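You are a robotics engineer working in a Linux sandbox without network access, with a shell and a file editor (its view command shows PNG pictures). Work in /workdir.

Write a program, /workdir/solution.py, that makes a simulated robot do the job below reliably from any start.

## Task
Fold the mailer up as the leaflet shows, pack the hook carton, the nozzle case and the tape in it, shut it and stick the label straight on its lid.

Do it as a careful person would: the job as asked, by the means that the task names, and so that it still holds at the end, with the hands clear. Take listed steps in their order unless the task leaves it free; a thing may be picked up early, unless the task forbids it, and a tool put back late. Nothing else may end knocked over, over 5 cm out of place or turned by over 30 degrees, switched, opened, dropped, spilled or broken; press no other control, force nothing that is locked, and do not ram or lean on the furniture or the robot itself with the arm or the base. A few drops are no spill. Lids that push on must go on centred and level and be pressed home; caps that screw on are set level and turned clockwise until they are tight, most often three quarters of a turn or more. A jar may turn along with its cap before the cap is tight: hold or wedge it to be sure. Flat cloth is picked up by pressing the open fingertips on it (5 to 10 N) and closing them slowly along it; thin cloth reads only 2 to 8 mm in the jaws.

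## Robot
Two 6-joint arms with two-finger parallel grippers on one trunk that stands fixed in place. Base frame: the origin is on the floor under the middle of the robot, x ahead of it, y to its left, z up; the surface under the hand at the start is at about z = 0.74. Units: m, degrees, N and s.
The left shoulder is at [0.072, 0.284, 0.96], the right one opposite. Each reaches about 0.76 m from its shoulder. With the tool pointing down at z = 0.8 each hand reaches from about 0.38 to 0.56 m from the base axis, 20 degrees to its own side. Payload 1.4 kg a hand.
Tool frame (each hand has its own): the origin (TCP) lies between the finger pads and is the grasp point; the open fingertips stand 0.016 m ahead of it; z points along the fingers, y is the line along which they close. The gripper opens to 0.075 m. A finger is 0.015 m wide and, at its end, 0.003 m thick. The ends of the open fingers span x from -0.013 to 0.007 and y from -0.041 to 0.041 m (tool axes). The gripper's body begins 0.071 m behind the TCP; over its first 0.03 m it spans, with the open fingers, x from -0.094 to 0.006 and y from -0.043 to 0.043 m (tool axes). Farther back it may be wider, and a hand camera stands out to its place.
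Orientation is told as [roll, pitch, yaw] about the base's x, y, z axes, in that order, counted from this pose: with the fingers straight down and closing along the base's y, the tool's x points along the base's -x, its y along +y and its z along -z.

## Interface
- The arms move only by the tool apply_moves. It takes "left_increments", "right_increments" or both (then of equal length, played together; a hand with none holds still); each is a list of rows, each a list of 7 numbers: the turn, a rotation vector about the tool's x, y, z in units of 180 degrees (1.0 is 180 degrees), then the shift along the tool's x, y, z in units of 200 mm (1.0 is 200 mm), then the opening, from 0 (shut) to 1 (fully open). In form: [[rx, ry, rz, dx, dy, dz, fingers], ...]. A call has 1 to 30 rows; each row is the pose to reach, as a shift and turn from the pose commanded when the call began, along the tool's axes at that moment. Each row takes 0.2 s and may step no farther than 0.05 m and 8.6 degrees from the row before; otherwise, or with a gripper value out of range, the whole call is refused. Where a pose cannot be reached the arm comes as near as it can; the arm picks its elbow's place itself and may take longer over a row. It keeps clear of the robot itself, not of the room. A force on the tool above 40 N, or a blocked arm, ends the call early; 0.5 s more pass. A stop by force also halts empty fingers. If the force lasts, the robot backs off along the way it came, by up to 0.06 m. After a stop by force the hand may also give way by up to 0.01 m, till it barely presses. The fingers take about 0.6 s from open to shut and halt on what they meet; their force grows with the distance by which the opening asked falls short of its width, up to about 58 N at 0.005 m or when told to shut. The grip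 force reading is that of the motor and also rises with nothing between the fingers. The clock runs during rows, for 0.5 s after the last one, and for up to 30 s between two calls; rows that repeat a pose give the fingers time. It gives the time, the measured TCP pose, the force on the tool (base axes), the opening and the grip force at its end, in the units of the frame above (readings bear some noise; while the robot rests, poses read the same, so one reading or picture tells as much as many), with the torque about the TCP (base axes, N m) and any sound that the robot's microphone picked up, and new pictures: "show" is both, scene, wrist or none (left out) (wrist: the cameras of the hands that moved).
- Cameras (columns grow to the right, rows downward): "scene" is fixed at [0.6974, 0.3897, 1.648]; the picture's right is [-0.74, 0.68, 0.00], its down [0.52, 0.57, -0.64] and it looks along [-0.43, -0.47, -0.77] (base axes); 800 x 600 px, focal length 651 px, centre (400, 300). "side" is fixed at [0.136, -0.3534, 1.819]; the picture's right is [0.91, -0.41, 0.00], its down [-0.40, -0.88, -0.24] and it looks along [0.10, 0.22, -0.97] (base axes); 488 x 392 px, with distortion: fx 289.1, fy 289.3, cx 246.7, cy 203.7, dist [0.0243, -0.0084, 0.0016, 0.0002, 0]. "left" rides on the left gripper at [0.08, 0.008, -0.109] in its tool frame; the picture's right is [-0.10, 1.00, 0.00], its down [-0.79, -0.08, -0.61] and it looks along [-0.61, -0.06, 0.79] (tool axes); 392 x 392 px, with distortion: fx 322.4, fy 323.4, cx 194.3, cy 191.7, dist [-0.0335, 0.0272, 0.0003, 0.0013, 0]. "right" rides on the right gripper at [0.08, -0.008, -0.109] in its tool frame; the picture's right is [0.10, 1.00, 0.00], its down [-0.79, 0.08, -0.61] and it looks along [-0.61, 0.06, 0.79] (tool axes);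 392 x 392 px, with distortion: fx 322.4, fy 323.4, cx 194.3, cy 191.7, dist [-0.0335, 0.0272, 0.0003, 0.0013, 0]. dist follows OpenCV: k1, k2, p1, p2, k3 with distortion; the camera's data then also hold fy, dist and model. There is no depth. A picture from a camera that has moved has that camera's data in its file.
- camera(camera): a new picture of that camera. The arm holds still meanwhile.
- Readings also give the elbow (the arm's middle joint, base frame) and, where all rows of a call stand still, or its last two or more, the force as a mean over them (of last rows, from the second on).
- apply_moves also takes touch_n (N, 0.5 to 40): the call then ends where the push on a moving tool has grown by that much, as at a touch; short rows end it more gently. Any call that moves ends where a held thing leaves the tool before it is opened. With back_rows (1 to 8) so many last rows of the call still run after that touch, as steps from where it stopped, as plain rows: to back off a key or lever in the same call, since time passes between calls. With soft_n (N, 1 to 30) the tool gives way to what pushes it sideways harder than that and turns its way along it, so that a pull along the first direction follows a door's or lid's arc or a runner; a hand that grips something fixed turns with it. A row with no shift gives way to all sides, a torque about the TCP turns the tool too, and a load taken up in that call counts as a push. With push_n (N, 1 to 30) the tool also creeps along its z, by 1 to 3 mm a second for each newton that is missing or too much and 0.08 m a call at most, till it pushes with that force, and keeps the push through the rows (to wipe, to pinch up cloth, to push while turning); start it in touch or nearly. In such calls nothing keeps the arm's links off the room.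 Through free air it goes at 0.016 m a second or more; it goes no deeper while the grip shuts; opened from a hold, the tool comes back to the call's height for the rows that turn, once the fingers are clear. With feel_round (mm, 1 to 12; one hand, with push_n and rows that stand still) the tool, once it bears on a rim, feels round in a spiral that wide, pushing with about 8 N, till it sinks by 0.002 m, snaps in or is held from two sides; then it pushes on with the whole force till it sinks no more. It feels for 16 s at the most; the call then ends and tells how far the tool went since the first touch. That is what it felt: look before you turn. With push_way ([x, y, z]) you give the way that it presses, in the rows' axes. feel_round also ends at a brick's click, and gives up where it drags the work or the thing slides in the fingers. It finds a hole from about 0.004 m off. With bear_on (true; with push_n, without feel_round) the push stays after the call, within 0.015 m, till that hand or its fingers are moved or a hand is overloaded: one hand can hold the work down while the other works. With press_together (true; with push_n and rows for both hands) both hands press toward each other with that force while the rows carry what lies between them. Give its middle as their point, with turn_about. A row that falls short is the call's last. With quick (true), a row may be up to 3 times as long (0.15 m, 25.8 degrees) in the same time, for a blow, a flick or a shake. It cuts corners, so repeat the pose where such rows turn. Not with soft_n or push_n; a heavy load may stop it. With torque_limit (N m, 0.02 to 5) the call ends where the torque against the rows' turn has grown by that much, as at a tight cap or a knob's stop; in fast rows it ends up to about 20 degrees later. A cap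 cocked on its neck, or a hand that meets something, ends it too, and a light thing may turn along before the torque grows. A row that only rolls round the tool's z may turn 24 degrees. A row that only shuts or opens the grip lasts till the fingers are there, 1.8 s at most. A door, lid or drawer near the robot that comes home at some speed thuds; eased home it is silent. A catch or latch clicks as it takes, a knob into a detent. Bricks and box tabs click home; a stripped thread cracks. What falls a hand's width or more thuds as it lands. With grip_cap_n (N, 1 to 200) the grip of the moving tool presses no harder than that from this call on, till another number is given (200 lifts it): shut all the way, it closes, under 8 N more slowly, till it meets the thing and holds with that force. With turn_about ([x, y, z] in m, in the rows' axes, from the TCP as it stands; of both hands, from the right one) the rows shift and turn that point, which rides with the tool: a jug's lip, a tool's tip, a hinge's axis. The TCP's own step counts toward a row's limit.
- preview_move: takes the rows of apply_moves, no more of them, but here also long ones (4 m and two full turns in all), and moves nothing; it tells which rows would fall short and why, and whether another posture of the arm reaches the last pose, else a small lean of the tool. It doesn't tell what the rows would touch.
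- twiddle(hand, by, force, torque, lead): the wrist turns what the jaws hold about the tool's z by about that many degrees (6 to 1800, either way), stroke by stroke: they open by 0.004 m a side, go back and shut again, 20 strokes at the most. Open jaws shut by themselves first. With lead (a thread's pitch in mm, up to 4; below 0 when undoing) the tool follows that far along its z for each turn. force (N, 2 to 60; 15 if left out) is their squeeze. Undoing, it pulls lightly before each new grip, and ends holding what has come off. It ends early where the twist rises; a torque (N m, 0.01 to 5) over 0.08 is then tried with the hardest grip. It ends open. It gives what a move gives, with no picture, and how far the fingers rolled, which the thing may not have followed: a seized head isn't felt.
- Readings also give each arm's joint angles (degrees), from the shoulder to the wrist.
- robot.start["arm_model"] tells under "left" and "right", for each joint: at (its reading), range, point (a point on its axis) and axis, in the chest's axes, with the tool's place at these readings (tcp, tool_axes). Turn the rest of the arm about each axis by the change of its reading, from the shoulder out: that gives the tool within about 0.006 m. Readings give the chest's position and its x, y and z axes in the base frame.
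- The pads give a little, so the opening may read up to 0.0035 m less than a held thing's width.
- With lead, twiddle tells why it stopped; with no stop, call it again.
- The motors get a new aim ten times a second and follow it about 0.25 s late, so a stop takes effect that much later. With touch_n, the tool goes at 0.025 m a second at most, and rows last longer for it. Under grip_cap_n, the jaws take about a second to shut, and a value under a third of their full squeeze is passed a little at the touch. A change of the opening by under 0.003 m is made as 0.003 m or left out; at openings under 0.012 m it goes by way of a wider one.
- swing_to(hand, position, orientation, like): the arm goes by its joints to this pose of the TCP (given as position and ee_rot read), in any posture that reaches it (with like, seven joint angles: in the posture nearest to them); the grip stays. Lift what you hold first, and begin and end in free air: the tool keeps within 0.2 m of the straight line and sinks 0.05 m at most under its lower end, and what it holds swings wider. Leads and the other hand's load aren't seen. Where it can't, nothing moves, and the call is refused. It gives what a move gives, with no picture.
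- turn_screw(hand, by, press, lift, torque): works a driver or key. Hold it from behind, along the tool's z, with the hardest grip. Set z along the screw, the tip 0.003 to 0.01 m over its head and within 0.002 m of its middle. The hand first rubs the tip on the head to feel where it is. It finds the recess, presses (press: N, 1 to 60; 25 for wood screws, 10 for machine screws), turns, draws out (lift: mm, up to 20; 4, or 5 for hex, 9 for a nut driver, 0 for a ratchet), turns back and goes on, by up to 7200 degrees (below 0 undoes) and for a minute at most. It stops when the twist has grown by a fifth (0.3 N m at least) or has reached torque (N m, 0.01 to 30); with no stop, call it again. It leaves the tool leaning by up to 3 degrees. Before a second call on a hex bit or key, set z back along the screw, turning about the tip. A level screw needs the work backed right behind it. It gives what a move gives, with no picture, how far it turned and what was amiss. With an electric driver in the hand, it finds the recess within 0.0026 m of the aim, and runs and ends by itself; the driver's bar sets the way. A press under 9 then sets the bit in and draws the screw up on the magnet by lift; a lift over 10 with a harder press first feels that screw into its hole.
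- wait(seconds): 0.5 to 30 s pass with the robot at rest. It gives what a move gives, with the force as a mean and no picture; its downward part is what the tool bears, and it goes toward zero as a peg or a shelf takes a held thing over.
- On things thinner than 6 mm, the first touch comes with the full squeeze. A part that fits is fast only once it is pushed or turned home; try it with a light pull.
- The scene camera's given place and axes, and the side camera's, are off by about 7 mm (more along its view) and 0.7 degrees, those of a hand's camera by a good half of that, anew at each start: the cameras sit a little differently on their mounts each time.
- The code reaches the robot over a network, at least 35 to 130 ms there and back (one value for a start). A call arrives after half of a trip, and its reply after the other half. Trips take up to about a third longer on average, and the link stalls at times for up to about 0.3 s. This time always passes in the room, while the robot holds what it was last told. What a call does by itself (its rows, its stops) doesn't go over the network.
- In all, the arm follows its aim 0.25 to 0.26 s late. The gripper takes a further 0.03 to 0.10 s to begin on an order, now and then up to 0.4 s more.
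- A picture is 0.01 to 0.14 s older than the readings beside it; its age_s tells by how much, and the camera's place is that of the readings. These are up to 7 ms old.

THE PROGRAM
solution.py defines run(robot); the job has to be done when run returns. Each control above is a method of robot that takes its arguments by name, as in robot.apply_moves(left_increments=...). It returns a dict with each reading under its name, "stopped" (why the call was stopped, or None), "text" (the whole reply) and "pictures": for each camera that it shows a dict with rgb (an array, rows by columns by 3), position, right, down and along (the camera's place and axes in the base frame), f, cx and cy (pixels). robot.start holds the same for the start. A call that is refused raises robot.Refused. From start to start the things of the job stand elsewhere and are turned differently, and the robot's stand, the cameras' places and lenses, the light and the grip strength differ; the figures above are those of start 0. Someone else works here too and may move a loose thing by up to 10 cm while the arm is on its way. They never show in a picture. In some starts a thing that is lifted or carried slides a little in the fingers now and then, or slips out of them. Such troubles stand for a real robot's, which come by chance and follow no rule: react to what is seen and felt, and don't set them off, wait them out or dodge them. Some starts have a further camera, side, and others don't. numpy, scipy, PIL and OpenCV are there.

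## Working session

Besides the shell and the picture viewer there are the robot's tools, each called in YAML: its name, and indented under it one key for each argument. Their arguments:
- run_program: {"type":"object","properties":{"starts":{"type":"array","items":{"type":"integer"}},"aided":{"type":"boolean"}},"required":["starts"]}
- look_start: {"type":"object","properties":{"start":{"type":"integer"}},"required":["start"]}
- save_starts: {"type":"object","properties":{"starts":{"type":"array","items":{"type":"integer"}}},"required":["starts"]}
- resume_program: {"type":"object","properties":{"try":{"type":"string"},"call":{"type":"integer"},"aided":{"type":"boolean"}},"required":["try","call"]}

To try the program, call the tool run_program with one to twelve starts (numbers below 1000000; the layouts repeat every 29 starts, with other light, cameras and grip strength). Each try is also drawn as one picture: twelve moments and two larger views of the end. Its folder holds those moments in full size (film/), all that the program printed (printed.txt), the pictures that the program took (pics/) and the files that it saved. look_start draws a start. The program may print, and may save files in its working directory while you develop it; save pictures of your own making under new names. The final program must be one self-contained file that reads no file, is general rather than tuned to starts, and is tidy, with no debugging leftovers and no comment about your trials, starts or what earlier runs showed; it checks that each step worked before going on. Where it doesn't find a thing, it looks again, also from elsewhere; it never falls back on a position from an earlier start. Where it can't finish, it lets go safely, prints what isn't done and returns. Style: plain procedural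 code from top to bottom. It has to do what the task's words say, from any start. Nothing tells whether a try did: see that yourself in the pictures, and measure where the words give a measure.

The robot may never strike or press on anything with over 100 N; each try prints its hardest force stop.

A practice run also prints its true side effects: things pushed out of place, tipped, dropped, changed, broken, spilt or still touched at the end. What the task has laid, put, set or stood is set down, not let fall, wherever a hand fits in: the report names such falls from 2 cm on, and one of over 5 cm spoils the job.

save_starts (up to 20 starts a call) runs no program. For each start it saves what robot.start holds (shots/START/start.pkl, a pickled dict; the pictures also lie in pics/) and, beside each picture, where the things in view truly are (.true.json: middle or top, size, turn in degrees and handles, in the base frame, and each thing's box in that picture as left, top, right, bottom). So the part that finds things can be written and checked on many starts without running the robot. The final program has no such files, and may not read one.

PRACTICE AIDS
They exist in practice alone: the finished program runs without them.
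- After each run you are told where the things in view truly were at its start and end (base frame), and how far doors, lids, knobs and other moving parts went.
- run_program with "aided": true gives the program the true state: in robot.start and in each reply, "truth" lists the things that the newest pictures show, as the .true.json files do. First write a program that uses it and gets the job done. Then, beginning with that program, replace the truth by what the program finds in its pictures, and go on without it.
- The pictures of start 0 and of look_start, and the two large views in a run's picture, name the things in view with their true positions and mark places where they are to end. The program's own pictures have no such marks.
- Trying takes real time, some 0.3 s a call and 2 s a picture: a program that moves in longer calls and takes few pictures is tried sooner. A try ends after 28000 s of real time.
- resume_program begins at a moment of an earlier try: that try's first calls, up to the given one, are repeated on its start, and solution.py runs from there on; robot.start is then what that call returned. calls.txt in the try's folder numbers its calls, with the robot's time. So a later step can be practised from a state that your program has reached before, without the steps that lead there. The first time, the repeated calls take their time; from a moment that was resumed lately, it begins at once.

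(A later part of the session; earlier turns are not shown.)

```bash
cd /workdir && ls && ls src dev && wc -l src/* && cat rel.sh mk.sh
```

```text
__pycache__
dev
mk.sh
pics
rel.sh
runs
shots
solution.py
src
src_115
src_128
start0
v
dev:
cal0.py
cal1.py
data.py
devlib.py
dry.py
dry2.py
e1.py
e2.py
e3.py
e4.py
e5.py
e6.py
e_back.py
e_back2.py
e_front.py
ev.py
fit0.py
geo.py
h_lid_old.py
kin.py
lay.py
lib0.py
load.py
maps.py
obst.py
p1.py
p2.py
p3.py
pr.sh
r1.py
reach.py
refine.py
sec.sh
show.py
show2.py
sub.py
t1.py
t10.py
t11.py
t12.py
t13.py
t14.py
t15.py
t16.py
t17.py
t18.py
t19.py
t2.py
t20.py
t21.py
t22.py
t23.py
t24.py
t25.py
t26.py
t27.py
t28.py
t29.py
t3.py
t30.py
t31.py
t32.py
t33.py
t34.py
t35.py
t36.py
t37.py
t38.py
t39.py
t4.py
t5.py
t6.py
t7.py
t8.py
t9.py
tips.py
tr.py
vis0.py

src:
a_base.py
b_cam.py
c_frame.py
d_model.py
d_see.py
d_spot.py
d_z_place.py
e_walls.py
f_sides.py
g_pack.py
h_lid.py
i_label.py
z_run.py
  260 src/a_base.py
  242 src/b_cam.py
  112 src/c_frame.py
   47 src/d_model.py
  234 src/d_see.py
  115 src/d_spot.py
  107 src/d_z_place.py
   95 src/e_walls.py
  254 src/f_sides.py
  112 src/g_pack.py
  184 src/h_lid.py
  152 src/i_label.py
   29 src/z_run.py
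 1943 total
#!/bin/bash
cd /workdir; cat src/*.py | grep -v '#dev$' > solution.py; python3 -m py_compile solution.py
#!/bin/bash
cd /workdir; cat src/*.py dev/devlib.py ${1:-dev/e1.py} > solution.py; python3 -m py_compile solution.py
```

```bash
cd /workdir && cat src/a_base.py src/b_cam.py src/c_frame.py
```

```text
"""Fold a roll-end mailer, pack three things in it, shut it and label it.

Lengths are in metres unless a name or comment says mm; angles are in degrees.
The mailer's frame has its origin on the table under the middle of the base panel,
u toward the lid, v to the left and z up.
"""
import re
from collections import namedtuple
from types import SimpleNamespace

import cv2
import numpy as np
from scipy.ndimage import map_coordinates
from scipy.optimize import least_squares
from scipy.spatial.transform import Rotation

HANDS = ("left", "right")
SIGN = {"left": 1, "right": -1}
OTHER = {"left": "right", "right": "left"}
TABLE = 0.74
JAW = 0.075
STIFFNESS = 4.5  # of an arm against an upward push at its stiffest, N per mm
JOINT_STIFFNESS = np.array([250, 350, 170, 15, 14, 11])  # N m per radian
X, Y, Z = np.eye(3)
DOWN = np.diag([-1.0, 1.0, -1.0])
TIP = np.array([0.0, 0.0, 0.016])
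LIMITS = np.array([[-148, 173], [-88, 118], [25, 175], [-88, 88], [2, 178], [-118, 118]], float)
UPPER_ARM, FOREARM, WRIST_LINK = 0.264, (0.245, 0.06), 0.074
WRIST = np.array([-0.044, 0.0, -0.1663])

S = SimpleNamespace()


class Failed(Exception):
    """A step that did not work and cannot be made good."""


# ---------------------------------------------------------------- geometry

def turn(axis, degrees):
    """Rotation matrix about a unit axis."""
    return cv2.Rodrigues(np.asarray(axis, float) * np.radians(degrees))[0]


def turn_of(R):
    """Rotation vector of a matrix, in degrees."""
    return Rotation.from_matrix(R).as_rotvec(degrees=True)


def unit(v):
    return np.asarray(v, float) / np.linalg.norm(v)


def from_angles(angles):
    return Rotation.from_euler("xyz", angles, degrees=True).as_matrix() @ DOWN


# ---------------------------------------------------------------- arms

def joints(hand, p, R):
    """Joint angles for a tool pose; beyond the arm's length, those of the stretched arm."""
    s = SIGN[hand]
    wrist = p + R @ WRIST - [0.06, 0.3 * s, 0.96]
    heading = np.arctan2(wrist[1], wrist[0])
    out = np.array([np.cos(heading), np.sin(heading), 0.0])
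    across = np.array([-out[1], out[0], 0.0])
    pitch = np.arctan2(R[:, 2] @ out, R[2, 2]) % (2 * np.pi)
    link = np.sin(pitch) * out + np.cos(pitch) * Z
    hinge = np.cos(pitch) * -out + np.sin(pitch) * Z
    end = wrist - WRIST_LINK * link
    r, h, fore = end @ out - 0.02, end[2], np.hypot(*FOREARM)
    cosine = (r * r + h * h - UPPER_ARM ** 2 - fore ** 2) / (2 * UPPER_ARM * fore)
    bend = np.arccos(np.clip(cosine, -1, 1))
    shoulder = np.arctan2(r, h) - np.arctan2(fore * np.sin(bend), UPPER_ARM + fore * np.cos(bend))
    elbow = bend + np.arctan2(FOREARM[1], FOREARM[0])
    lean = np.pi / 2 + s * np.arcsin(np.clip(R[:, 2] @ across, -1, 1))
    roll = s * np.arctan2(-R[:, 1] @ hinge, -R[:, 0] @ hinge)
    return np.degrees([-s * heading, shoulder, elbow, pitch - shoulder - elbow, lean, roll])


def arm_chain(hand, q):
    """Points along the arm from its shoulder to its wrist at these joint angles, and the tool's axes."""
    s = SIGN[hand]
    R = turn(Z, -s * q[0])
    chain = [np.array([0.06, 0.3 * s, 0.96]) + 0.02 * R[:, 0]]
    for angle, bulge, link in zip(q[1:4], (0, FOREARM[1], 0.055), (UPPER_ARM * Z, FOREARM[0] * Z - FOREARM[1] * X, WRIST_LINK * Z)):
        R = R @ turn(Y, angle)
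        chain += [chain[-1] + R @ [-bulge, 0, 0.06], chain[-1] + R @ link]
    return chain, R @ turn(X, -s * (q[4] - 90)) @ turn(Z, -s * q[5])


def tool_pose(hand, q):
    chain, R = arm_chain(hand, q)
    return chain[-1] - R @ WRIST, R


def room(hand, p, R):
    """Degrees left to the nearest joint limit at this pose."""
    q = joints(hand, p, R)
    return min((q - LIMITS[:, 0]).min(), (LIMITS[:, 1] - q).min())


def leeway(hand, p, R):
    """Spare mm between the gripper or its camera and the robot's platform and shoulders; joint limits count likewise."""
    points = p + np.array([[-0.044, 0, -0.09], [-0.044, 0, -0.16], [-0.044, 0, -0.2], [0.07, 0, -0.12]]) @ R.T
    points[:, 1] = np.abs(points[:, 1])
    gaps = [np.linalg.norm(np.maximum(np.abs(points - centre) - half, 0), axis=1)
            for centre, half in (([0, 0, 0.82], [0.15, 0.432, 0.03]), ([0.06, 0.3, 0.92], [0.05, 0.05, 0.08]))]
    return min(4 * (room(hand, *read_pose(hand, p, R)) - 3), (1000 * np.array(gaps) - [68, 68, 68, 50]).min())


def within_reach(hand, choices, what):
    """Of (poses, result) pairs, the first result whose poses all have leeway, or else the one that lacks least."""
    best = (-12, None)
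    for poses, result in choices:
        least = min(leeway(hand, *pose[:2]) for pose in poses)
        if least > 0:
            return result
        best = max(best, (least, result), key=lambda choice: choice[0])
    if best[1] is None:
        raise Failed("the %s is out of reach" % what)
    return best[1]


def true_pose(hand, p, R, errors=None):
    """Where the tool really is when the motors read this pose.

    The errors are six joint offsets, a shift of the arm's foot (mm) and the sag of two joints.
    """
    e = S.errors[hand] if errors is None else errors
    q = joints(hand, p, R)
    beyond = p - tool_pose(hand, q)[0] if q[2] < LIMITS[2, 0] else 0
    q = q + e[:6]
    q[2] += e[9] * np.sin(np.radians(q[1] + q[2]))
    q[3] += e[10] * np.sin(np.radians(q[1] + q[2] + q[3]))
    p, R = tool_pose(hand, q)
    return p + beyond + e[6:9] / 1000, R


def read_pose(hand, p, R):
    """The pose to command so that the tool really gets to this one."""
    aim_p, aim_R = p, R
    for _ in range(3):
        got_p, got_R = true_pose(hand, aim_p, aim_R)
        aim_p, aim_R = aim_p + p - got_p, R @ got_R.T @ aim_R
    return aim_p, Rotation.from_matrix(aim_R).as_matrix()


def reading(hand):
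    return np.array(S.last[hand + "_position"]), from_angles(S.last[hand + "_ee_rot"])


def where(hand):
    """The true pose of the TCP now."""
    return true_pose(hand, *reading(hand))


def aim(hand):
    """The true pose that the hand was last sent to."""
    return true_pose(hand, *S.command[hand])


def rows_between(ways, step, swing):
    """Cut each hand's list of (place, axes, opening) into equally many short rows; low over the table they are shorter."""
    rows = {hand: [] for hand in ways}
    now = {hand: aim(hand) for hand in ways}
    for index in range(max(len(way) for way in ways.values())):
        goal = {hand: way[min(index, len(way) - 1)] for hand, way in ways.items()}
        shift = {hand: goal[hand][0] - now[hand][0] for hand in ways}
        spin = {hand: turn_of(goal[hand][1] @ now[hand][1].T) for hand in ways}
        stride = min(step, 0.02) if min(goal[hand][0][2] for hand in ways) < TABLE + 0.1 else step
        count = max(max(np.linalg.norm(shift[h]) / stride, np.linalg.norm(spin[h]) / swing) for h in ways)
        count = max(1, int(np.ceil(count - 0.01)))
        for hand in ways:
            for part in np.arange(1, count + 1) / count:
                pose = now[hand][0] + part * shift[hand], turn(spin[hand], part) @ now[hand][1]
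                rows[hand].append((*read_pose(hand, *pose), goal[hand][2]))
            now[hand] = goal[hand][:2]
    return rows


def send(rows, **options):
    """One call of up to 30 rows. Tells why it stopped early, if it did."""
    increments = {}
    for hand in rows:
        p0, R0 = S.command[hand]
        increments[hand + "_increments"] = [
            [*(turn_of(R0.T @ R) / 180), *(R0.T @ (p - p0) / 0.2), float(np.clip(opening / JAW, 0, 1))]
            for p, R, opening in rows[hand]]
    S.last = S.robot.apply_moves(**increments, **options)
    S.heard += re.findall(r"click|thud", S.last["text"])
    stopped = S.last["stopped"]
    for hand in rows:
        p, R, S.opening[hand] = rows[hand][-1]
        short = hand + " hand out of reach" in S.last["text"]
        S.command[hand] = reading(hand) if S.last["stopped"] or short else (p, R)
        stopped = "out of reach" if short else stopped
    if S.last["stopped"]:
        # A stop also takes the load off the idle hand, which may be holding the mailer down.
        for hand in set(HANDS) - set(rows):
            before, S.command[hand] = aim(hand), reading(hand)
            if np.linalg.norm(before[0] - aim(hand)[0]) > 0.004 and "left the tool" in stopped:
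                send(rows_between({hand: [(*before, S.opening[hand])]}, 0.01, 5))
    return stopped


def move(ways, step=0.035, swing=7.5, rest=0, **options):
    """Take one or both hands through their waypoints; False if they stopped or fell short.

    Whatever slips off the fingers ends a call; the move then goes on.
    """
    rows = rows_between(ways, step, swing)
    rows = {hand: way + way[-1:] * rest for hand, way in rows.items()}
    while all(rows.values()):
        S.stopped = send({hand: way[:30] for hand, way in rows.items()}, **options)
        slipped = re.search(r"row (\d+).*left the tool", S.stopped or "")
        if slipped:
            ahead = {hand: way[int(slipped[1]) - 1:] for hand, way in rows.items()}
            rows = rows_between({hand: [(*true_pose(hand, p, R), opening) for p, R, opening in way]
                                 for hand, way in ahead.items()}, step, swing)
        elif S.stopped:
            return False
        else:
            rows = {hand: way[30:] for hand, way in rows.items()}
    return True


def go(hand, p, R, opening=None, **options):
    return move({hand: [(p, R, S.opening[hand] if opening is None else opening)]}, **options)


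def travel(goals, **options):
    """Take hands through free air to their waypoints by turning each joint evenly."""
    ways = {}
    for hand, (p, R, opening) in goals.items():
        between = np.linspace(joints(hand, *aim(hand)), joints(hand, p, R), 5)[1:-1]
        ways[hand] = [(*tool_pose(hand, q), opening) for q in between] + [(p, R, opening)]
    return move(ways, step=0.045, **options)


def park_pose(hand):
    return np.array([0.29, 0.38 * SIGN[hand], 0.97]), DOWN, S.opening[hand]


def park(*hands):
    travel({hand: park_pose(hand) for hand in hands})


def begin(robot):
    S.robot, S.last, S.heard = robot, robot.start, []
    S.command = {hand: reading(hand) for hand in HANDS}
    S.opening = {hand: S.last[hand + "_opening"] for hand in HANDS}
    S.errors = {hand: np.zeros(17) for hand in HANDS}
    S.fixed = {name: camera_of(picture) for name, picture in robot.start["pictures"].items() if name not in HANDS}
    S.folds, S.locked, S.mount = dict.fromkeys(HINGES, 0.0), set(), {}
    for hand in HANDS:
        camera, (p, R) = camera_of(robot.start["pictures"][hand]), reading(hand)
        S.mount[hand] = camera._replace(p=R.T @ (camera.p - p), R=R.T @ camera.R)


# ---------------------------------------------------------------- cameras

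Camera = namedtuple("Camera", "p R focal centre dist")
View = namedtuple("View", "name camera rgb hands")


def camera_of(picture):
    axes = Rotation.from_matrix(np.column_stack([picture[k] for k in ("right", "down", "along")])).as_matrix()
    return Camera(np.array(picture["position"], float), axes,
                  np.array([picture["f"], picture.get("fy", picture["f"])]),
                  np.array([picture["cx"], picture["cy"]]), np.array(picture.get("dist", np.zeros(5)), float))


def nudged(camera, change):
    """The camera shifted (mm) and turned (degrees) along its parent's axes."""
    return camera._replace(p=camera.p + change[:3] / 1000, R=turn(change[3:], 1) @ camera.R)


def hand_camera(hand, read, errors=None):
    e = S.errors[hand] if errors is None else errors
    p, R = true_pose(hand, *read, e)
    mount = nudged(S.mount[hand], e[11:])
    return mount._replace(p=p + R @ mount.p, R=R @ mount.R)


def project(camera, points):
    """Pixels of points; those behind the camera or far outside its view land off the picture."""
    local = (points - camera.p) @ camera.R
    depth = np.maximum(local[..., 2], 1e-3)
    x, y = np.clip(local[..., 0] / depth, -1.5, 1.5), np.clip(local[..., 1] / depth, -1.5, 1.5)
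    k1, k2, p1, p2, k3 = camera.dist
    r2 = x * x + y * y
    gain = 1 + r2 * (k1 + r2 * (k2 + r2 * k3))
    bent = np.stack([x * gain + 2 * p1 * x * y + p2 * (r2 + 2 * x * x),
                     y * gain + p1 * (r2 + 2 * y * y) + 2 * p2 * x * y], -1)
    return bent * camera.focal + camera.centre


def look(name):
    rgb = S.robot.camera(camera=name)["pictures"][name]["rgb"]
    camera = hand_camera(name, reading(name)) if name in HANDS else S.fixed[name]
    return View(name, camera, rgb, {hand: (*where(hand), S.last[hand + "_opening"]) for hand in HANDS})


def top_view(view, centre, z, half, cell):
    """The picture laid onto a level plane: rows run along x, columns along y. Also where it has data."""
    steps = np.arange(-round(half / cell), round(half / cell) + 1) * cell
    x, y = np.meshgrid(centre[0] + steps, centre[1] + steps, indexing="ij")
    pixels = project(view.camera, np.stack([x, y, np.full_like(x, z)], -1)).astype(np.float32)
    seen = ((pixels >= 0) & (pixels <= np.array(view.rgb.shape[1::-1]) - 1)).all(-1)
    return cv2.remap(view.rgb, pixels[..., 0], pixels[..., 1], cv2.INTER_LINEAR).astype(np.float32), seen


# ---------------------------------------------------------------- the flat blank

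BOARD = 0.003
# Left half of the blank's outline (u, v in mm), in runs that have card on their right.
OUTLINE = [
    [(-118.5, 11), (-118.5, 89)],
    [(-116.5, 91), (-114.8, 115.3), (-100.6, 139.5), (-60, 139.5)],
    [(-55.1, 143), (-55.1, 158)],
    [(-51.2, 160), (-47.8, 227.3), (-42, 227.3)],
    [(-14, 227.3), (14, 227.3)],
    [(42, 227.3), (47.8, 227.3), (51.2, 160)],
    [(55.1, 158), (55.1, 143)],
    [(60, 139.5), (100.6, 139.5), (114.8, 115.3), (115.7, 104)],
    [(127.4, 102.8), (135.4, 113.6), (148.6, 126.4), (165.3, 138), (196.8, 138), (216.5, 84)],
    [(226, 77.5), (263, 77.5), (272.6, 74.4), (279.5, 67.4), (282.8, 58), (282.8, 0)]]
SLOTS = [[(17, 84.5), (39, 84.5)], [(39, 89), (17, 89)], [(-39, 84.5), (-17, 84.5)], [(-17, 89), (-39, 89)]]


def frame_of(pose):
    """Origin and axes of the mailer from its x, y and yaw."""
    return np.array([pose[0], pose[1], TABLE]), turn(Z, pose[2])


def outline_points(pose):
    """Points along the flat blank's upper edge, and the way out of the card at each."""
    points, normals = [], []
    for line in OUTLINE + SLOTS:
        for a, b in zip(np.array(line[:-1], float), np.array(line[1:], float)):
            length, along = np.linalg.norm(b - a), unit(b - a)
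            count = max(1, int((length - 3) / 4))
            for distance in 1.5 + (length - 3) * (np.arange(count) + 0.5) / count:
                for mirror in ([1, 1, 1], [1, -1, 1]):
                    points.append(np.r_[(a + distance * along) / 1000, BOARD] * mirror)
                    normals.append(np.r_[-along[1], along[0], 0] * mirror)
    origin, axes = frame_of(pose)
    return np.array(points) @ axes.T + origin, np.array(normals) @ axes.T


def find_blank(views):
    """Rough x, y and yaw of the blank, by sliding its shape over the card-coloured part of the table."""
    cell, half, centre = 0.005, 0.7, (0.4, 0.0)
    votes = 0
    for view in views:
        rgb, seen = top_view(view, centre, TABLE, half, cell)
        warmth, bright = np.log((rgb[..., 0] + 5) / (rgb[..., 2] + 5)), rgb.mean(-1)
        lit = seen & (bright > 70)
        warmth -= np.percentile(warmth[lit], 25)
        votes = votes + (lit & (warmth > 0.25) & (warmth < 0.9)) * 1.0 - (lit & (warmth < 0.18) & (bright < 215))
    side = np.array([corner for line in OUTLINE for corner in line]) / 1000
    shape = np.vstack([side, side[::-1] * [1, -1]])
    best = (-np.inf, None)
    for yaw in range(-60, 61, 2):
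        inside = np.zeros((131, 131), np.uint8)
        cv2.fillPoly(inside, [np.int32((shape @ turn(Z, yaw)[:2, :2].T / cell + 65)[:, ::-1] * 16)], 1, shift=4)
        rim = cv2.dilate(inside, np.ones((11, 11), np.uint8)) - inside
        score = cv2.filter2D(np.float32(votes), -1, np.float32(inside) - 1.5 * rim, borderType=cv2.BORDER_CONSTANT)
        row, column = np.unravel_index(score.argmax(), score.shape)
        if score.max() / inside.sum() > best[0]:
            best = (score.max() / inside.sum(), np.r_[centre + np.array([row, column]) * cell - half, yaw])
    return best


def fit_outline(view, pose, reach=40):
    """The camera's true place that puts the blank's outline on its edges in the picture.

    Gives the camera, the covariance of its place (mm, degrees) and how many edge points agree.
    """
    smooth = cv2.GaussianBlur(np.float32(view.rgb), (0, 0), 0.7)
    warmth, bright = smooth[..., 0] - smooth[..., 2], smooth.mean(-1)
    points, normals = outline_points(pose)
    change = np.zeros(6)
    for span in [r for r in (40, 25, 15, 8, 5, 3, 3) if r <= reach]:
        camera = nudged(view.camera, change)
        pixels = project(camera, points)
        along = project(camera, points + 0.001 * np.cross(normals, Z)) - pixels
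        out = np.c_[-along[:, 1], along[:, 0]] / (np.linalg.norm(along, axis=1, keepdims=True) + 1e-9)
        out *= np.sign(((project(camera, points + 0.001 * normals) - pixels) * out).sum(1, keepdims=True))
        offsets = np.arange(-span - 3, span + 3.01, 0.5)
        line = (pixels[:, None] + offsets[:, None] * out[:, None])[..., ::-1].transpose(2, 0, 1)
        warm, light = (map_coordinates(layer, line, order=1, cval=np.nan) for layer in (warmth, bright))
        drop = np.nan_to_num((warm[:, 4:-8] - warm[:, 8:-4]) * (light[:, 12:] > 70) * (light[:, :-12] > 90))
        shift, strength = peak(drop, offsets[6:-6])
        found = strength > 15
        if found.sum() < 20:
            return view.camera, None, 0
        edge = (pixels + shift[:, None] * out)[found]

        def misses(x):
            return ((project(nudged(view.camera, x), points[found]) - edge) * out[found]).sum(1)

        prior = np.diag([1 / 20 ** 2] * 3 + [1 / 6 ** 2] * 3) * max(1, span / 3) ** 3
        change, covariance = robust_steps(misses, change, prior, max(0.5, span / 5))
    return nudged(view.camera, change), covariance, int((np.abs(misses(change)) < 0.7).sum())


def peak(profiles, offsets):
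    """Place and height of each row's highest value; no height where that lies at an end."""
    rows, top = np.arange(len(profiles)), profiles.argmax(1)
    inner = np.clip(top, 1, profiles.shape[1] - 2)
    before, height, after = (profiles[rows, inner + k] for k in (-1, 0, 1))
    fraction = np.clip(0.5 * (before - after) / np.minimum(before + after - 2 * height, -1e-6), -1, 1)
    return offsets[inner] + fraction * (offsets[1] - offsets[0]), height * (top == inner)


def robust_steps(misses, x, prior, scale, count=4):
    """Gauss-Newton steps that give little weight to misses far over the scale."""
    for _ in range(count):
        miss = misses(x)
        slopes = np.column_stack([(misses(x + 0.01 * e) - miss) / 0.01 for e in np.eye(len(x))])
        weight = 1 / (1 + (miss / scale) ** 2)
        normal = slopes.T @ (weight[:, None] * slopes) + prior
        x = x - np.linalg.solve(normal, slopes.T @ (weight * miss) + prior @ x)
    return x, np.linalg.inv(normal)


# ---------------------------------------------------------------- calibration

FINGERTIPS = np.array([[0.006, -0.039, 0.016], [0.006, 0.039, 0.016]])
ERROR_SIZES = np.array([2] * 6 + [6] * 3 + [0.7] * 2 + [4] * 3 + [0.7] * 3, float)


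def fingertip_pixels(hand, views):
    """The ends of the open fingers: they stay dark while the background changes."""
    lightest = np.sort([np.float32(view.rgb).mean(-1) for view in views], 0)[-len(views) // 3]
    tips = []
    for guess in project(S.mount[hand], FINGERTIPS):
        left, top = np.int32(guess) - 40
        patch = cv2.resize(lightest[top:top + 85, left:left + 80], None, fx=4, fy=4, interpolation=cv2.INTER_CUBIC)
        dark = patch < (np.percentile(patch, 3) + np.median(patch[:100])) / 2
        _, labels, boxes, _ = cv2.connectedComponentsWithStats(np.uint8(dark))
        finger = 1 + boxes[1:, cv2.CC_STAT_AREA].argmax()
        end = boxes[finger, cv2.CC_STAT_TOP]
        tips.append([left + (np.where(labels[end + 8] == finger)[0].mean() + 0.5) / 4 - 0.5, top + end / 4 - 0.5])
    return np.array(tips)


def viewing_poses(hand, pose):
    """Tool poses of many kinds from which the hand's camera sees much of the blank."""
    s, (origin, axes) = SIGN[hand], frame_of(pose)
    poses = []
    for u, v, yaw, ahead, inward in [
            (50, 70, -15, 0, 0), (60, 30, 20, -25, 0), (30, 60, 45, 15, 10), (80, 60, 60, -10, 30), (20, 20, 85, 0, 0),
            (40, 60, 90, 30, -5), (60, 90, 115, -10, -10), (70, 20, 110, 10, 35), (40, 100, 55, 5, -20)]:
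        R = axes @ turn(Y, -ahead) @ turn(X, -s * inward) @ turn(Z, -s * yaw) @ DOWN
        target = origin + axes @ [u / 1000, s * v / 1000, 0]
        toward_shoulder = unit([0.06, 0.3 * s, TABLE] - target)
        sight = R @ [-0.5, 0, 0.866]
        for retreat in np.arange(0, 0.16, 0.02):
            camera = target + retreat * toward_shoulder + sight * 0.25 / sight[2]
            p = camera - R @ S.mount[hand].p
            if room(hand, p, R) > 5 and camera[0] > 0.2 and p[2] > TABLE + 0.09:
                poses.append((p, R))
                break
    return poses


def survey(hand, pose):
    """Look at the blank from all round; for each view the reading and the camera's place in the mailer's frame."""
    origin, axes = frame_of(pose)
    views, sightings = [], []
    for p, R in viewing_poses(hand, pose):
        go(hand, p, R, JAW, step=0.045, rest=1)
        views.append(look(hand))
        camera, covariance, count = fit_outline(views[-1], pose)
        if count >= 50:
            spread = np.kron(np.eye(2), axes)
            covariance = spread.T @ covariance @ spread * 0.3 + np.diag([1.0] * 3 + [0.04] * 3)
            sightings.append((reading(hand), axes.T @ (camera.p - origin), axes.T @ camera.R,
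                              np.linalg.cholesky(np.linalg.inv(covariance)).T))
    go(hand, *park_pose(hand), step=0.045)
    return sightings, fingertip_pixels(hand, views)


def calibrate(pose, surveys):
    """Set both arms' errors from their surveys, and give the mailer's pose in the frame that they then share."""
    def misses(x):
        origin, axes = frame_of(pose + x[:3] * [0.001, 0.001, 1])
        parts = [x[:3] / [15, 15, 2]]
        for hand, errors in zip(HANDS, x[3:].reshape(2, -1)):
            sightings, tips = surveys[hand]
            parts += [errors / ERROR_SIZES, (project(nudged(S.mount[hand], errors[11:]), FINGERTIPS) - tips).ravel() / 0.5]
            for read, p, R, weight in sightings:
                camera = hand_camera(hand, read, errors)
                parts.append(weight @ np.r_[(axes.T @ (camera.p - origin) - p) * 1000, turn_of(axes.T @ camera.R @ R.T)])
        return np.concatenate(parts)

    fit = least_squares(misses, np.zeros(37), loss="soft_l1", f_scale=2.0, diff_step=None, max_nfev=25)
    S.errors = dict(zip(HANDS, fit.x[3:].reshape(2, -1)))
    return pose + fit.x[:3] * [0.001, 0.001, 1]
# ---------------------------------------------------------------- poses in the mailer's frame

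def stance(yaw=0.0, ahead=0.0, out=0.0):
    """Axes of the left tool in the mailer's frame.

    From pointing down with the camera toward the robot, it is turned about the vertical (90 puts the camera
    inward), leans outward and then points so far ahead.
    """
    return turn(Y, -ahead) @ turn(X, -out) @ turn(Z, yaw) @ DOWN


def at(hand, point, axes, opening=0.0, finger=0, pose=None):
    """Waypoint that puts the fingertips (or with finger 1 or -1, that one's pad) at a point.

    Point and opening are in mm, in the frame of the mailer or of the given pose. All is told as for the left hand
    and mirrored for the right.
    """
    origin, frame = frame_of(S.pose if pose is None else pose)
    mirror = np.diag([1, SIGN[hand], 1])
    p = (np.array(point) - finger * opening / 2 * axes[:, 1]) / 1000 - axes @ TIP
    return origin + frame @ mirror @ p, frame @ mirror @ axes @ mirror, opening / 1000


def trace(hand, way, pose=None, **options):
    """Take the fingertips along waypoints, each given as for at()."""
    return move({hand: [at(hand, *stop, pose=pose) for stop in way]}, **options)


def polar(angle, along, above=0.0):
    """Level distance from a crease and height of a point on a panel that is folded up by this angle."""
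    c, s = np.cos(np.radians(angle)), np.sin(np.radians(angle))
    return along * c - above * s, 1.5 + along * s + above * c


def lag(hand):
    """How far the fingertips are held back from where they were sent (mm, told as for the left hand)."""
    (p, R), (aim_p, aim_R) = where(hand), aim(hand)
    return frame_of(S.pose)[1].T @ (p + R @ TIP - aim_p - aim_R @ TIP) * 1000 * [1, SIGN[hand], 1]


def tip_height(hand):
    p, R = where(hand)
    return ((p + R @ TIP)[2] - TABLE) * 1000


def bear_down(force, *hands):
    """Lower or raise the hands till each presses down with about that force."""
    for _ in range(14):
        missing = {hand: force - S.last[hand + "_ft_force"][2] for hand in hands}
        if max(map(abs, missing.values())) < 2.5:
            break
        if min(map(tip_height, hands)) < -15:
            raise Failed("there is no table under the hand")
        move({hand: [(aim(hand)[0] - Z * missing[hand] / STIFFNESS / 1000, aim(hand)[1], S.opening[hand])]
              for hand in hands}, step=0.005)


def lean_on(hand, force=16):
    """Press what the hand holds straight down on the table, by loading each joint with its share of the force."""
    q, missing = joints(hand, *reading(hand)), Z * force
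    slopes = np.array([tool_pose(hand, q + 0.01 * e)[0] - tool_pose(hand, q)[0] for e in np.eye(6)]) / np.radians(0.01)
    for _ in range(3):
        q = q - np.degrees(slopes @ missing / JOINT_STIFFNESS)
        go(hand, *true_pose(hand, *tool_pose(hand, q)), step=0.01, swing=3)
        missing = Z * (force - S.last[hand + "_ft_force"][2]) * 0.7
        if missing[2] < 2.5:
            break
    rep("lean", hand)  #dev


def hold(hand, u, v, axes):
    """Pin the card to the table with the fingertips."""
    travel({hand: at(hand, (u, v, 70), axes)})
    trace(hand, [((u, v, 14), axes)])
    trace(hand, [((u, v, 3), axes)], step=0.006)
    bear_down(13, hand)


def feel_table(hand, stop):
    """Press a fingertip on the table at this stop, and tell how far over the stop the table is felt (mm)."""
    point, *rest = stop
    trace(hand, [(np.add(point, [0, 0, 12]), *rest)])
    trace(hand, [stop], step=0.005)
    start = tip_height(hand) - lag(hand)[2]
    bear_down(13, hand)
    return tip_height(hand) - start


def lift_edge(hand, u, v, length, top=48, opening=55):
    """Pry a flat side panel off the table: one pad pushes on its cut edge and takes it up briskly by friction.

    While the edge is on the pad it holds the fingers back, which tells that it came along.
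    """
    def pad(out, z):
        return (u, v + out, z), stance(0, 3, 8), opening, 1

    trace(hand, [pad(10, 50)])
    for push in (14, 17, 11, 20):
        floor = feel_table(hand, pad(10, 0))
        trace(hand, [pad(9, floor - 0.5), pad(-push, floor - 0.5)], step=0.005)
        arc = [polar(angle, length) for angle in np.linspace(0, top, 4)[1:]]
        trace(hand, [pad(out - length - push, floor + z - 2.5) for out, z in arc], step=0.02)
        held = lag(hand)[1] > 6.5
        print("lift: floor %.1f held %.1f" % (floor, lag(hand)[1]))  #dev
        trace(hand, [pad(12, 45)])
        if held:
            return
    raise Failed("a panel does not come off the table")


def pause(seconds):
    S.last = S.robot.wait(seconds=seconds)
```

```bash
cd /workdir && cat src/d_spot.py src/d_z_place.py
```

```text
# ---------------------------------------------------------------- seeing the other things

def patch(u0, u1, v0, v1):
    return np.array([(u0, v0), (u1, v0), (u1, v1), (u0, v1)], float)


def disc(radius):
    return radius * np.array([turn(Z, angle)[:2, 0] for angle in range(0, 360, 15)])


FEEDER = 75  # height of the label on it, mm
LABEL = patch(-45.5, 45.5, -50, 50)
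# For each thing the height of its top (mm), the yaws to try, and for each shade the patches that it covers or shuns.
LOOKS = {
    "label": (FEEDER, range(-60, 61, 3), {"white": [(LABEL * 1.25, -1), (LABEL, 1)],
                                          "dark": [(patch(-15, 95, -58, 58), 1), (LABEL, 0)]}),
    "hook carton": (20, range(0, 360, 5), {"green": [(patch(-44, 44, 3, 30), -0.5), (patch(-37.5, 37.5, 8, 24), 1)],
                                           "white": [(patch(-37.5, 37.5, -24, 8), 1)]}),
    "nozzle case": (20, range(0, 180, 5), {"blue": [(patch(-31, 31, -20, 20), 1), (patch(-25, 25, -14, 14), -1)],
                                           "white": [(patch(-25, 25, -14, 14), 1)]}),
    "tape": (20, [0], {"yellow": [(disc(40), -0.3), (disc(24.5), 1), (disc(15), -1)]})}


def shades(rgb, seen):
    """How far each spot of a top view has each shade, from 0 to 1."""
    (r, g, b), least = rgb.transpose(2, 0, 1), rgb.min(-1)
    ramps = {"green": 7 * (g - np.maximum(r, b)) / (g + 20) - 0.4,
             "blue": 7 * (b - r) / (b + 20) - 1.7,
             "yellow": np.minimum(8 * (np.minimum(r, g) - b) / (g + 20) - 3, g / 60 - 1.2),
             "white": 2 * least / (np.percentile(least[seen], 99.8) + 1) - 0.8,
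             "dark": 4 - 5 * rgb.mean(-1) / (np.percentile(rgb[seen], 60) + 1)}
    return {shade: np.float32(np.clip(ramp, 0, 1) * seen) for shade, ramp in ramps.items()}


def spot(view, name, centre, half, cell):
    """Slide a thing's stencils over a top view. Gives how well they fit at best (0 to 1), and its x, y and yaw there."""
    height, yaws, stencils = LOOKS[name]
    masked = np.dstack([view.rgb, np.uint8(~robot_mask(view)) * 255])
    top, _ = top_view(view._replace(rgb=masked), centre, TABLE + height / 1000, half, cell)
    seen, best = top[..., 3] > 250, (0, None)
    if seen.sum() < 100:
        return best
    shade = shades(top[..., :3], seen)
    for yaw in yaws:
        score = 1
        for colour, patches in stencils.items():
            middle = int(max(np.linalg.norm(outline, axis=1).max() for outline, _ in patches) / 1000 / cell) + 2
            stencil = np.zeros((8 * middle + 4,) * 2, np.float32)
            for outline, weight in patches:
                corners = (outline @ turn(Z, yaw)[:2, :2].T / 1000 / cell + middle) * 4 + 1.5
                cv2.fillPoly(stencil, [np.int32(corners[:, ::-1] * 16)], weight, shift=4)
            stencil = cv2.resize(stencil, None, fx=0.25, fy=0.25, interpolation=cv2.INTER_AREA)
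            cover = cv2.filter2D(shade[colour], -1, stencil / stencil[stencil > 0].sum(), borderType=cv2.BORDER_CONSTANT)
            score = score * np.maximum(cover, 0) ** (1 / len(stencils))
        if score.max() > best[0]:
            index = np.array(np.unravel_index(score.argmax(), score.shape))
            best = (score.max(), np.r_[centre[:2] + (index - len(score) // 2) * cell, yaw])
    return best


def search(name, views=None):
    """Rough x, y and yaw of a thing, from the fixed cameras or else from a hand that looks round."""
    hand, cell, enough = ("left", 0.005, 0.65) if name == "label" else ("right", 0.003, 0.5)
    views, shoulder = views or [look(camera) for camera in S.fixed], np.array([0.06, 0.3 * SIGN[hand], 0.98])
    for heading in (0, 30, -30, 55, None):
        score, pose = max((spot(view, name, np.array([0.58, 0.27 * SIGN[hand]]), 0.42, cell) for view in views),
                          key=lambda found: found[0])
        print("search", name, "%.2f" % score)  #dev
        if score > enough:
            return pose
        if heading is not None:
            R = turn(Z, -SIGN[hand] * heading)
            travel({hand: (shoulder + 0.25 * R[:, 0], R @ DOWN, JAW)})
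            views = [look(camera) for camera in (hand, *S.fixed)]
    raise Failed("the %s is not found" % name)


def fit_label(view, pose, height, held=False):
    """Put the label's edges on those in the picture; of a held label, which slopes, only its far part.

    Gives its x, y and yaw, the height of its far edge (mm) and the share of the edges that was found.
    """
    marks = np.array([(u, 50 * s, 0, 0, s, 0) for u in np.arange(-9 if held else -42, 44, 3) for s in (1, -1)] +
                     [(u, v, 0, np.sign(u), 0, 0) for u in (-45.5, 45.5)[held:] for v in range(-46, 47, 3)])
    white = cv2.GaussianBlur(np.float32(view.rgb).min(-1), (0, 0), 0.7)
    white[robot_mask(view)] = np.nan
    guess, x = np.r_[pose[:2] * 1000, height + TABLE * 1000, pose[2]], np.zeros(5)

    def pixels(x, out, aside=0):
        points = marks[:, None, :3] + out[..., None] * marks[:, None, 3:] + aside * np.cross(marks[:, None, 3:], Z)
        points[..., 2] = held * (10 + x[4]) * (45.5 - points[..., 0]) / 100
        return project(view.camera, (points @ turn(Z, guess[3] + x[3]).T + guess[:3] + x[:3]) / 1000)

    for span in (30, 16, 8, 4, 3)[not held:]:
        offsets = np.arange(-span - 1, span + 6.01, 0.5)
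        line = cv2.remap(white, np.float32(pixels(x, offsets)), None, cv2.INTER_LINEAR, borderValue=np.nan)
        drop = np.nan_to_num(line[:, :-14] - np.max([line[:, 4:-10], line[:, 9:-5], line[:, 14:]], 0))
        shift, strength = peak(drop / np.nanmax(np.append(line, 1)), offsets[2:-12])
        use = strength > 0.15
        if use.sum() < 15:
            return pose, height, 0
        found = pixels(x, shift[:, None])
        along = pixels(x, shift[:, None], 1) - found
        across = along[..., ::-1] * [1, -1] / np.linalg.norm(along, axis=-1, keepdims=True)

        def misses(x):
            return ((pixels(x, np.zeros(1)) - found) * across).sum((1, 2))[use]

        firm = 0.002 * span ** 2
        x = robust_steps(misses, x, np.diag([0.002, 0.002, firm * (1 + 20 * held), 0.01, firm / 2]), span / 4)[0]
    state = guess + x[:4]
    S.slope = x[4]  #dev
    return np.r_[state[:2] / 1000, state[3]], state[2] - TABLE * 1000, (np.abs(misses(x)) < 1).sum() / len(marks)


# ---------------------------------------------------------------- room on the table

# What the mailer and the hands take up low over the table in each part of the job (u, v in mm).
FOOTPRINTS = {
    "flat": [(-120, -140), (-55, -228), (55, -228), (120, -201), (197, -138), (283, -70), (283, 70), (197, 138),
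             (55, 228), (-55, 228), (-120, 140)],
    "walls": [(-120, -207), (-55, -228), (55, -228), (55, 228), (-55, 228), (-120, 180)],
    "right side": [(-90, -130), (-15, -250), (45, -250), (55, 228), (-55, 228)],
    "left side": [(-180, 215), (-45, 330), (80, 330), (180, 270), (60, -130), (-60, -130)],
    "wings": [(-60, -110), (60, -110), (75, 300), (15, 300), (-180, 110)],
    "box": [(-60, -100), (60, -100), (60, 180), (-180, 180)]}


def free_y(footprint, spots, low, high):
    """The y, near the present one, at which a footprint clears the tray and the feeder at each (x, yaw)."""
    corners = np.array(FOOTPRINTS[footprint]) / 1000
    edge = np.linspace(corners, np.roll(corners, -1, 0), 8).reshape(-1, 2)
    points = np.vstack([edge @ turn(Z, yaw)[:2, :2].T + [x, 0] for x, yaw in spots])

    def merit(y):
        gap = min(-cv2.pointPolygonTest(np.float32(outline), (x, v + y), True) for outline in S.obstacles for x, v in points)
        return min(gap, 0.035) - 0.05 * abs(y - S.pose[1])

    return max(np.arange(low, high + 0.001, 0.005), key=merit)


def note_obstacles(views):
    """Outlines of the tray, in which the things lie in a row, and of the feeder with its label."""
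    goods, label = np.array([search(name, views)[:2] for name in GOODS]), search("label", views)
    row = max((a - b for a in goods for b in goods), key=np.linalg.norm)
    S.obstacles = [patch(*bounds) @ turn(Z, yaw)[:2, :2].T / 1000 + centre for bounds, yaw, centre in (
        ((-130, 130, -65, 65), np.degrees(np.arctan2(row[1], row[0])), goods.mean(0)), ((-46, 96, -60, 60), label[2], label[:2]))]


def drag_blank(goal):
    """Slide the flat blank to a new pose under both hands' fingertips, sideways first, making up for what the arms give."""
    start, axes = S.pose, stance(-90, 5, 15)
    nearest = max(0.37, S.edge + 0.03 + max(0, start[0] - goal[0]))
    along = {hand: np.clip(1000 * (nearest - at(hand, (0, 115, 0), axes)[0][0]), -75, 85) for hand in HANDS}
    travel({hand: at(hand, (along[hand], 115, 70), axes) for hand in HANDS})
    move({hand: [at(hand, (along[hand], 115, 14), axes)] for hand in HANDS}, step=0.01)
    bear_down(12, *HANDS)
    landed = {hand: where(hand)[0] - at(hand, (along[hand], 115, 0), axes)[0] for hand in HANDS}
    aside, poses = np.array([start[0], goal[1], start[2]]), []
    for a, b in ((start, aside), (aside, goal)):
        poses += [*np.linspace(a, b, int(np.abs((b - a) / [0.03, 0.03, 6]).max()) + 2)[1:], b]
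    for S.pose in poses:
        ways = {}
        for hand in HANDS:
            p, R, _ = at(hand, (along[hand], 115, 0), axes)
            p = p + landed[hand] + np.clip(aim(hand)[0] - where(hand)[0], -0.02, 0.02)
            ways[hand] = [(np.r_[p[:2], aim(hand)[0][2]], R, 0)]
        move(ways, step=0.01, swing=3)
        bear_down(12, *HANDS)
    rep("dragged")  #dev
    move({hand: [(where(hand)[0], aim(hand)[1], 0), at(hand, (along[hand], 115, 90), axes)] for hand in HANDS}, step=0.015)
    park(*HANDS)


def see_blank():
    """Set the flat blank's rough pose; gives the fixed cameras' views."""
    views = [look(name) for name in S.fixed]
    score, S.pose = find_blank(views)
    if score < 0.4 * len(views):
        score, S.pose = find_blank(views + [look(hand) for hand in HANDS])
    print("blank %.2f" % score, S.pose * [1000, 1000, 1])  #dev
    if score < 0.4 * len(views):
        raise Failed("the flat mailer is not found")
    return views


def note_edge():
    """The table is only known to reach as near to the robot as the blank lay at first: nothing is pressed nearer."""
    pictures = S.robot.start["pictures"]
    _, first = find_blank([View(name, camera, pictures[name]["rgb"], {}) for name, camera in S.fixed.items()])
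    S.edge = min(first[0] - 0.12, 0.352)
    S.home = max(0.39, S.edge + 0.072)


def find_mailer():
    """Bring the blank within easy reach, and use it as the target that calibrates the arms and the cameras."""
    move({hand: [park_pose(hand)] for hand in HANDS}, step=0.045)
    note_obstacles(see_blank())
    note_edge()
    for attempt in range(6):
        x = max(np.clip(S.pose[0], 0.3, 0.35), S.edge + 0.03)
        goal = np.array([x, free_y("flat", [(x, 4)], -0.13, 0.1), 4])
        if attempt < 4 and (np.abs(S.pose - goal) > [0.021, 0.016, 4.5]).any():
            drag_blank(goal)
            see_blank()
            continue
        pose, surveys = S.pose, {hand: survey(hand, S.pose) for hand in HANDS}
        views = see_blank()
        print("sightings", [len(sightings) for sightings, _ in surveys.values()])  #dev
        if (np.abs(S.pose - pose) < [0.008, 0.008, 3]).all() and min(len(sightings) for sightings, _ in surveys.values()) > 3:
            break
    else:
        raise Failed("the mailer is not seen well enough")
    S.pose = calibrate(pose, surveys)
    for view in views:
        camera, _, count = fit_outline(view, S.pose, reach=15)
        if count >= 80:
            S.fixed[view.name] = camera
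    note_obstacles([view._replace(camera=S.fixed[view.name]) for view in views])
    note_edge()
```

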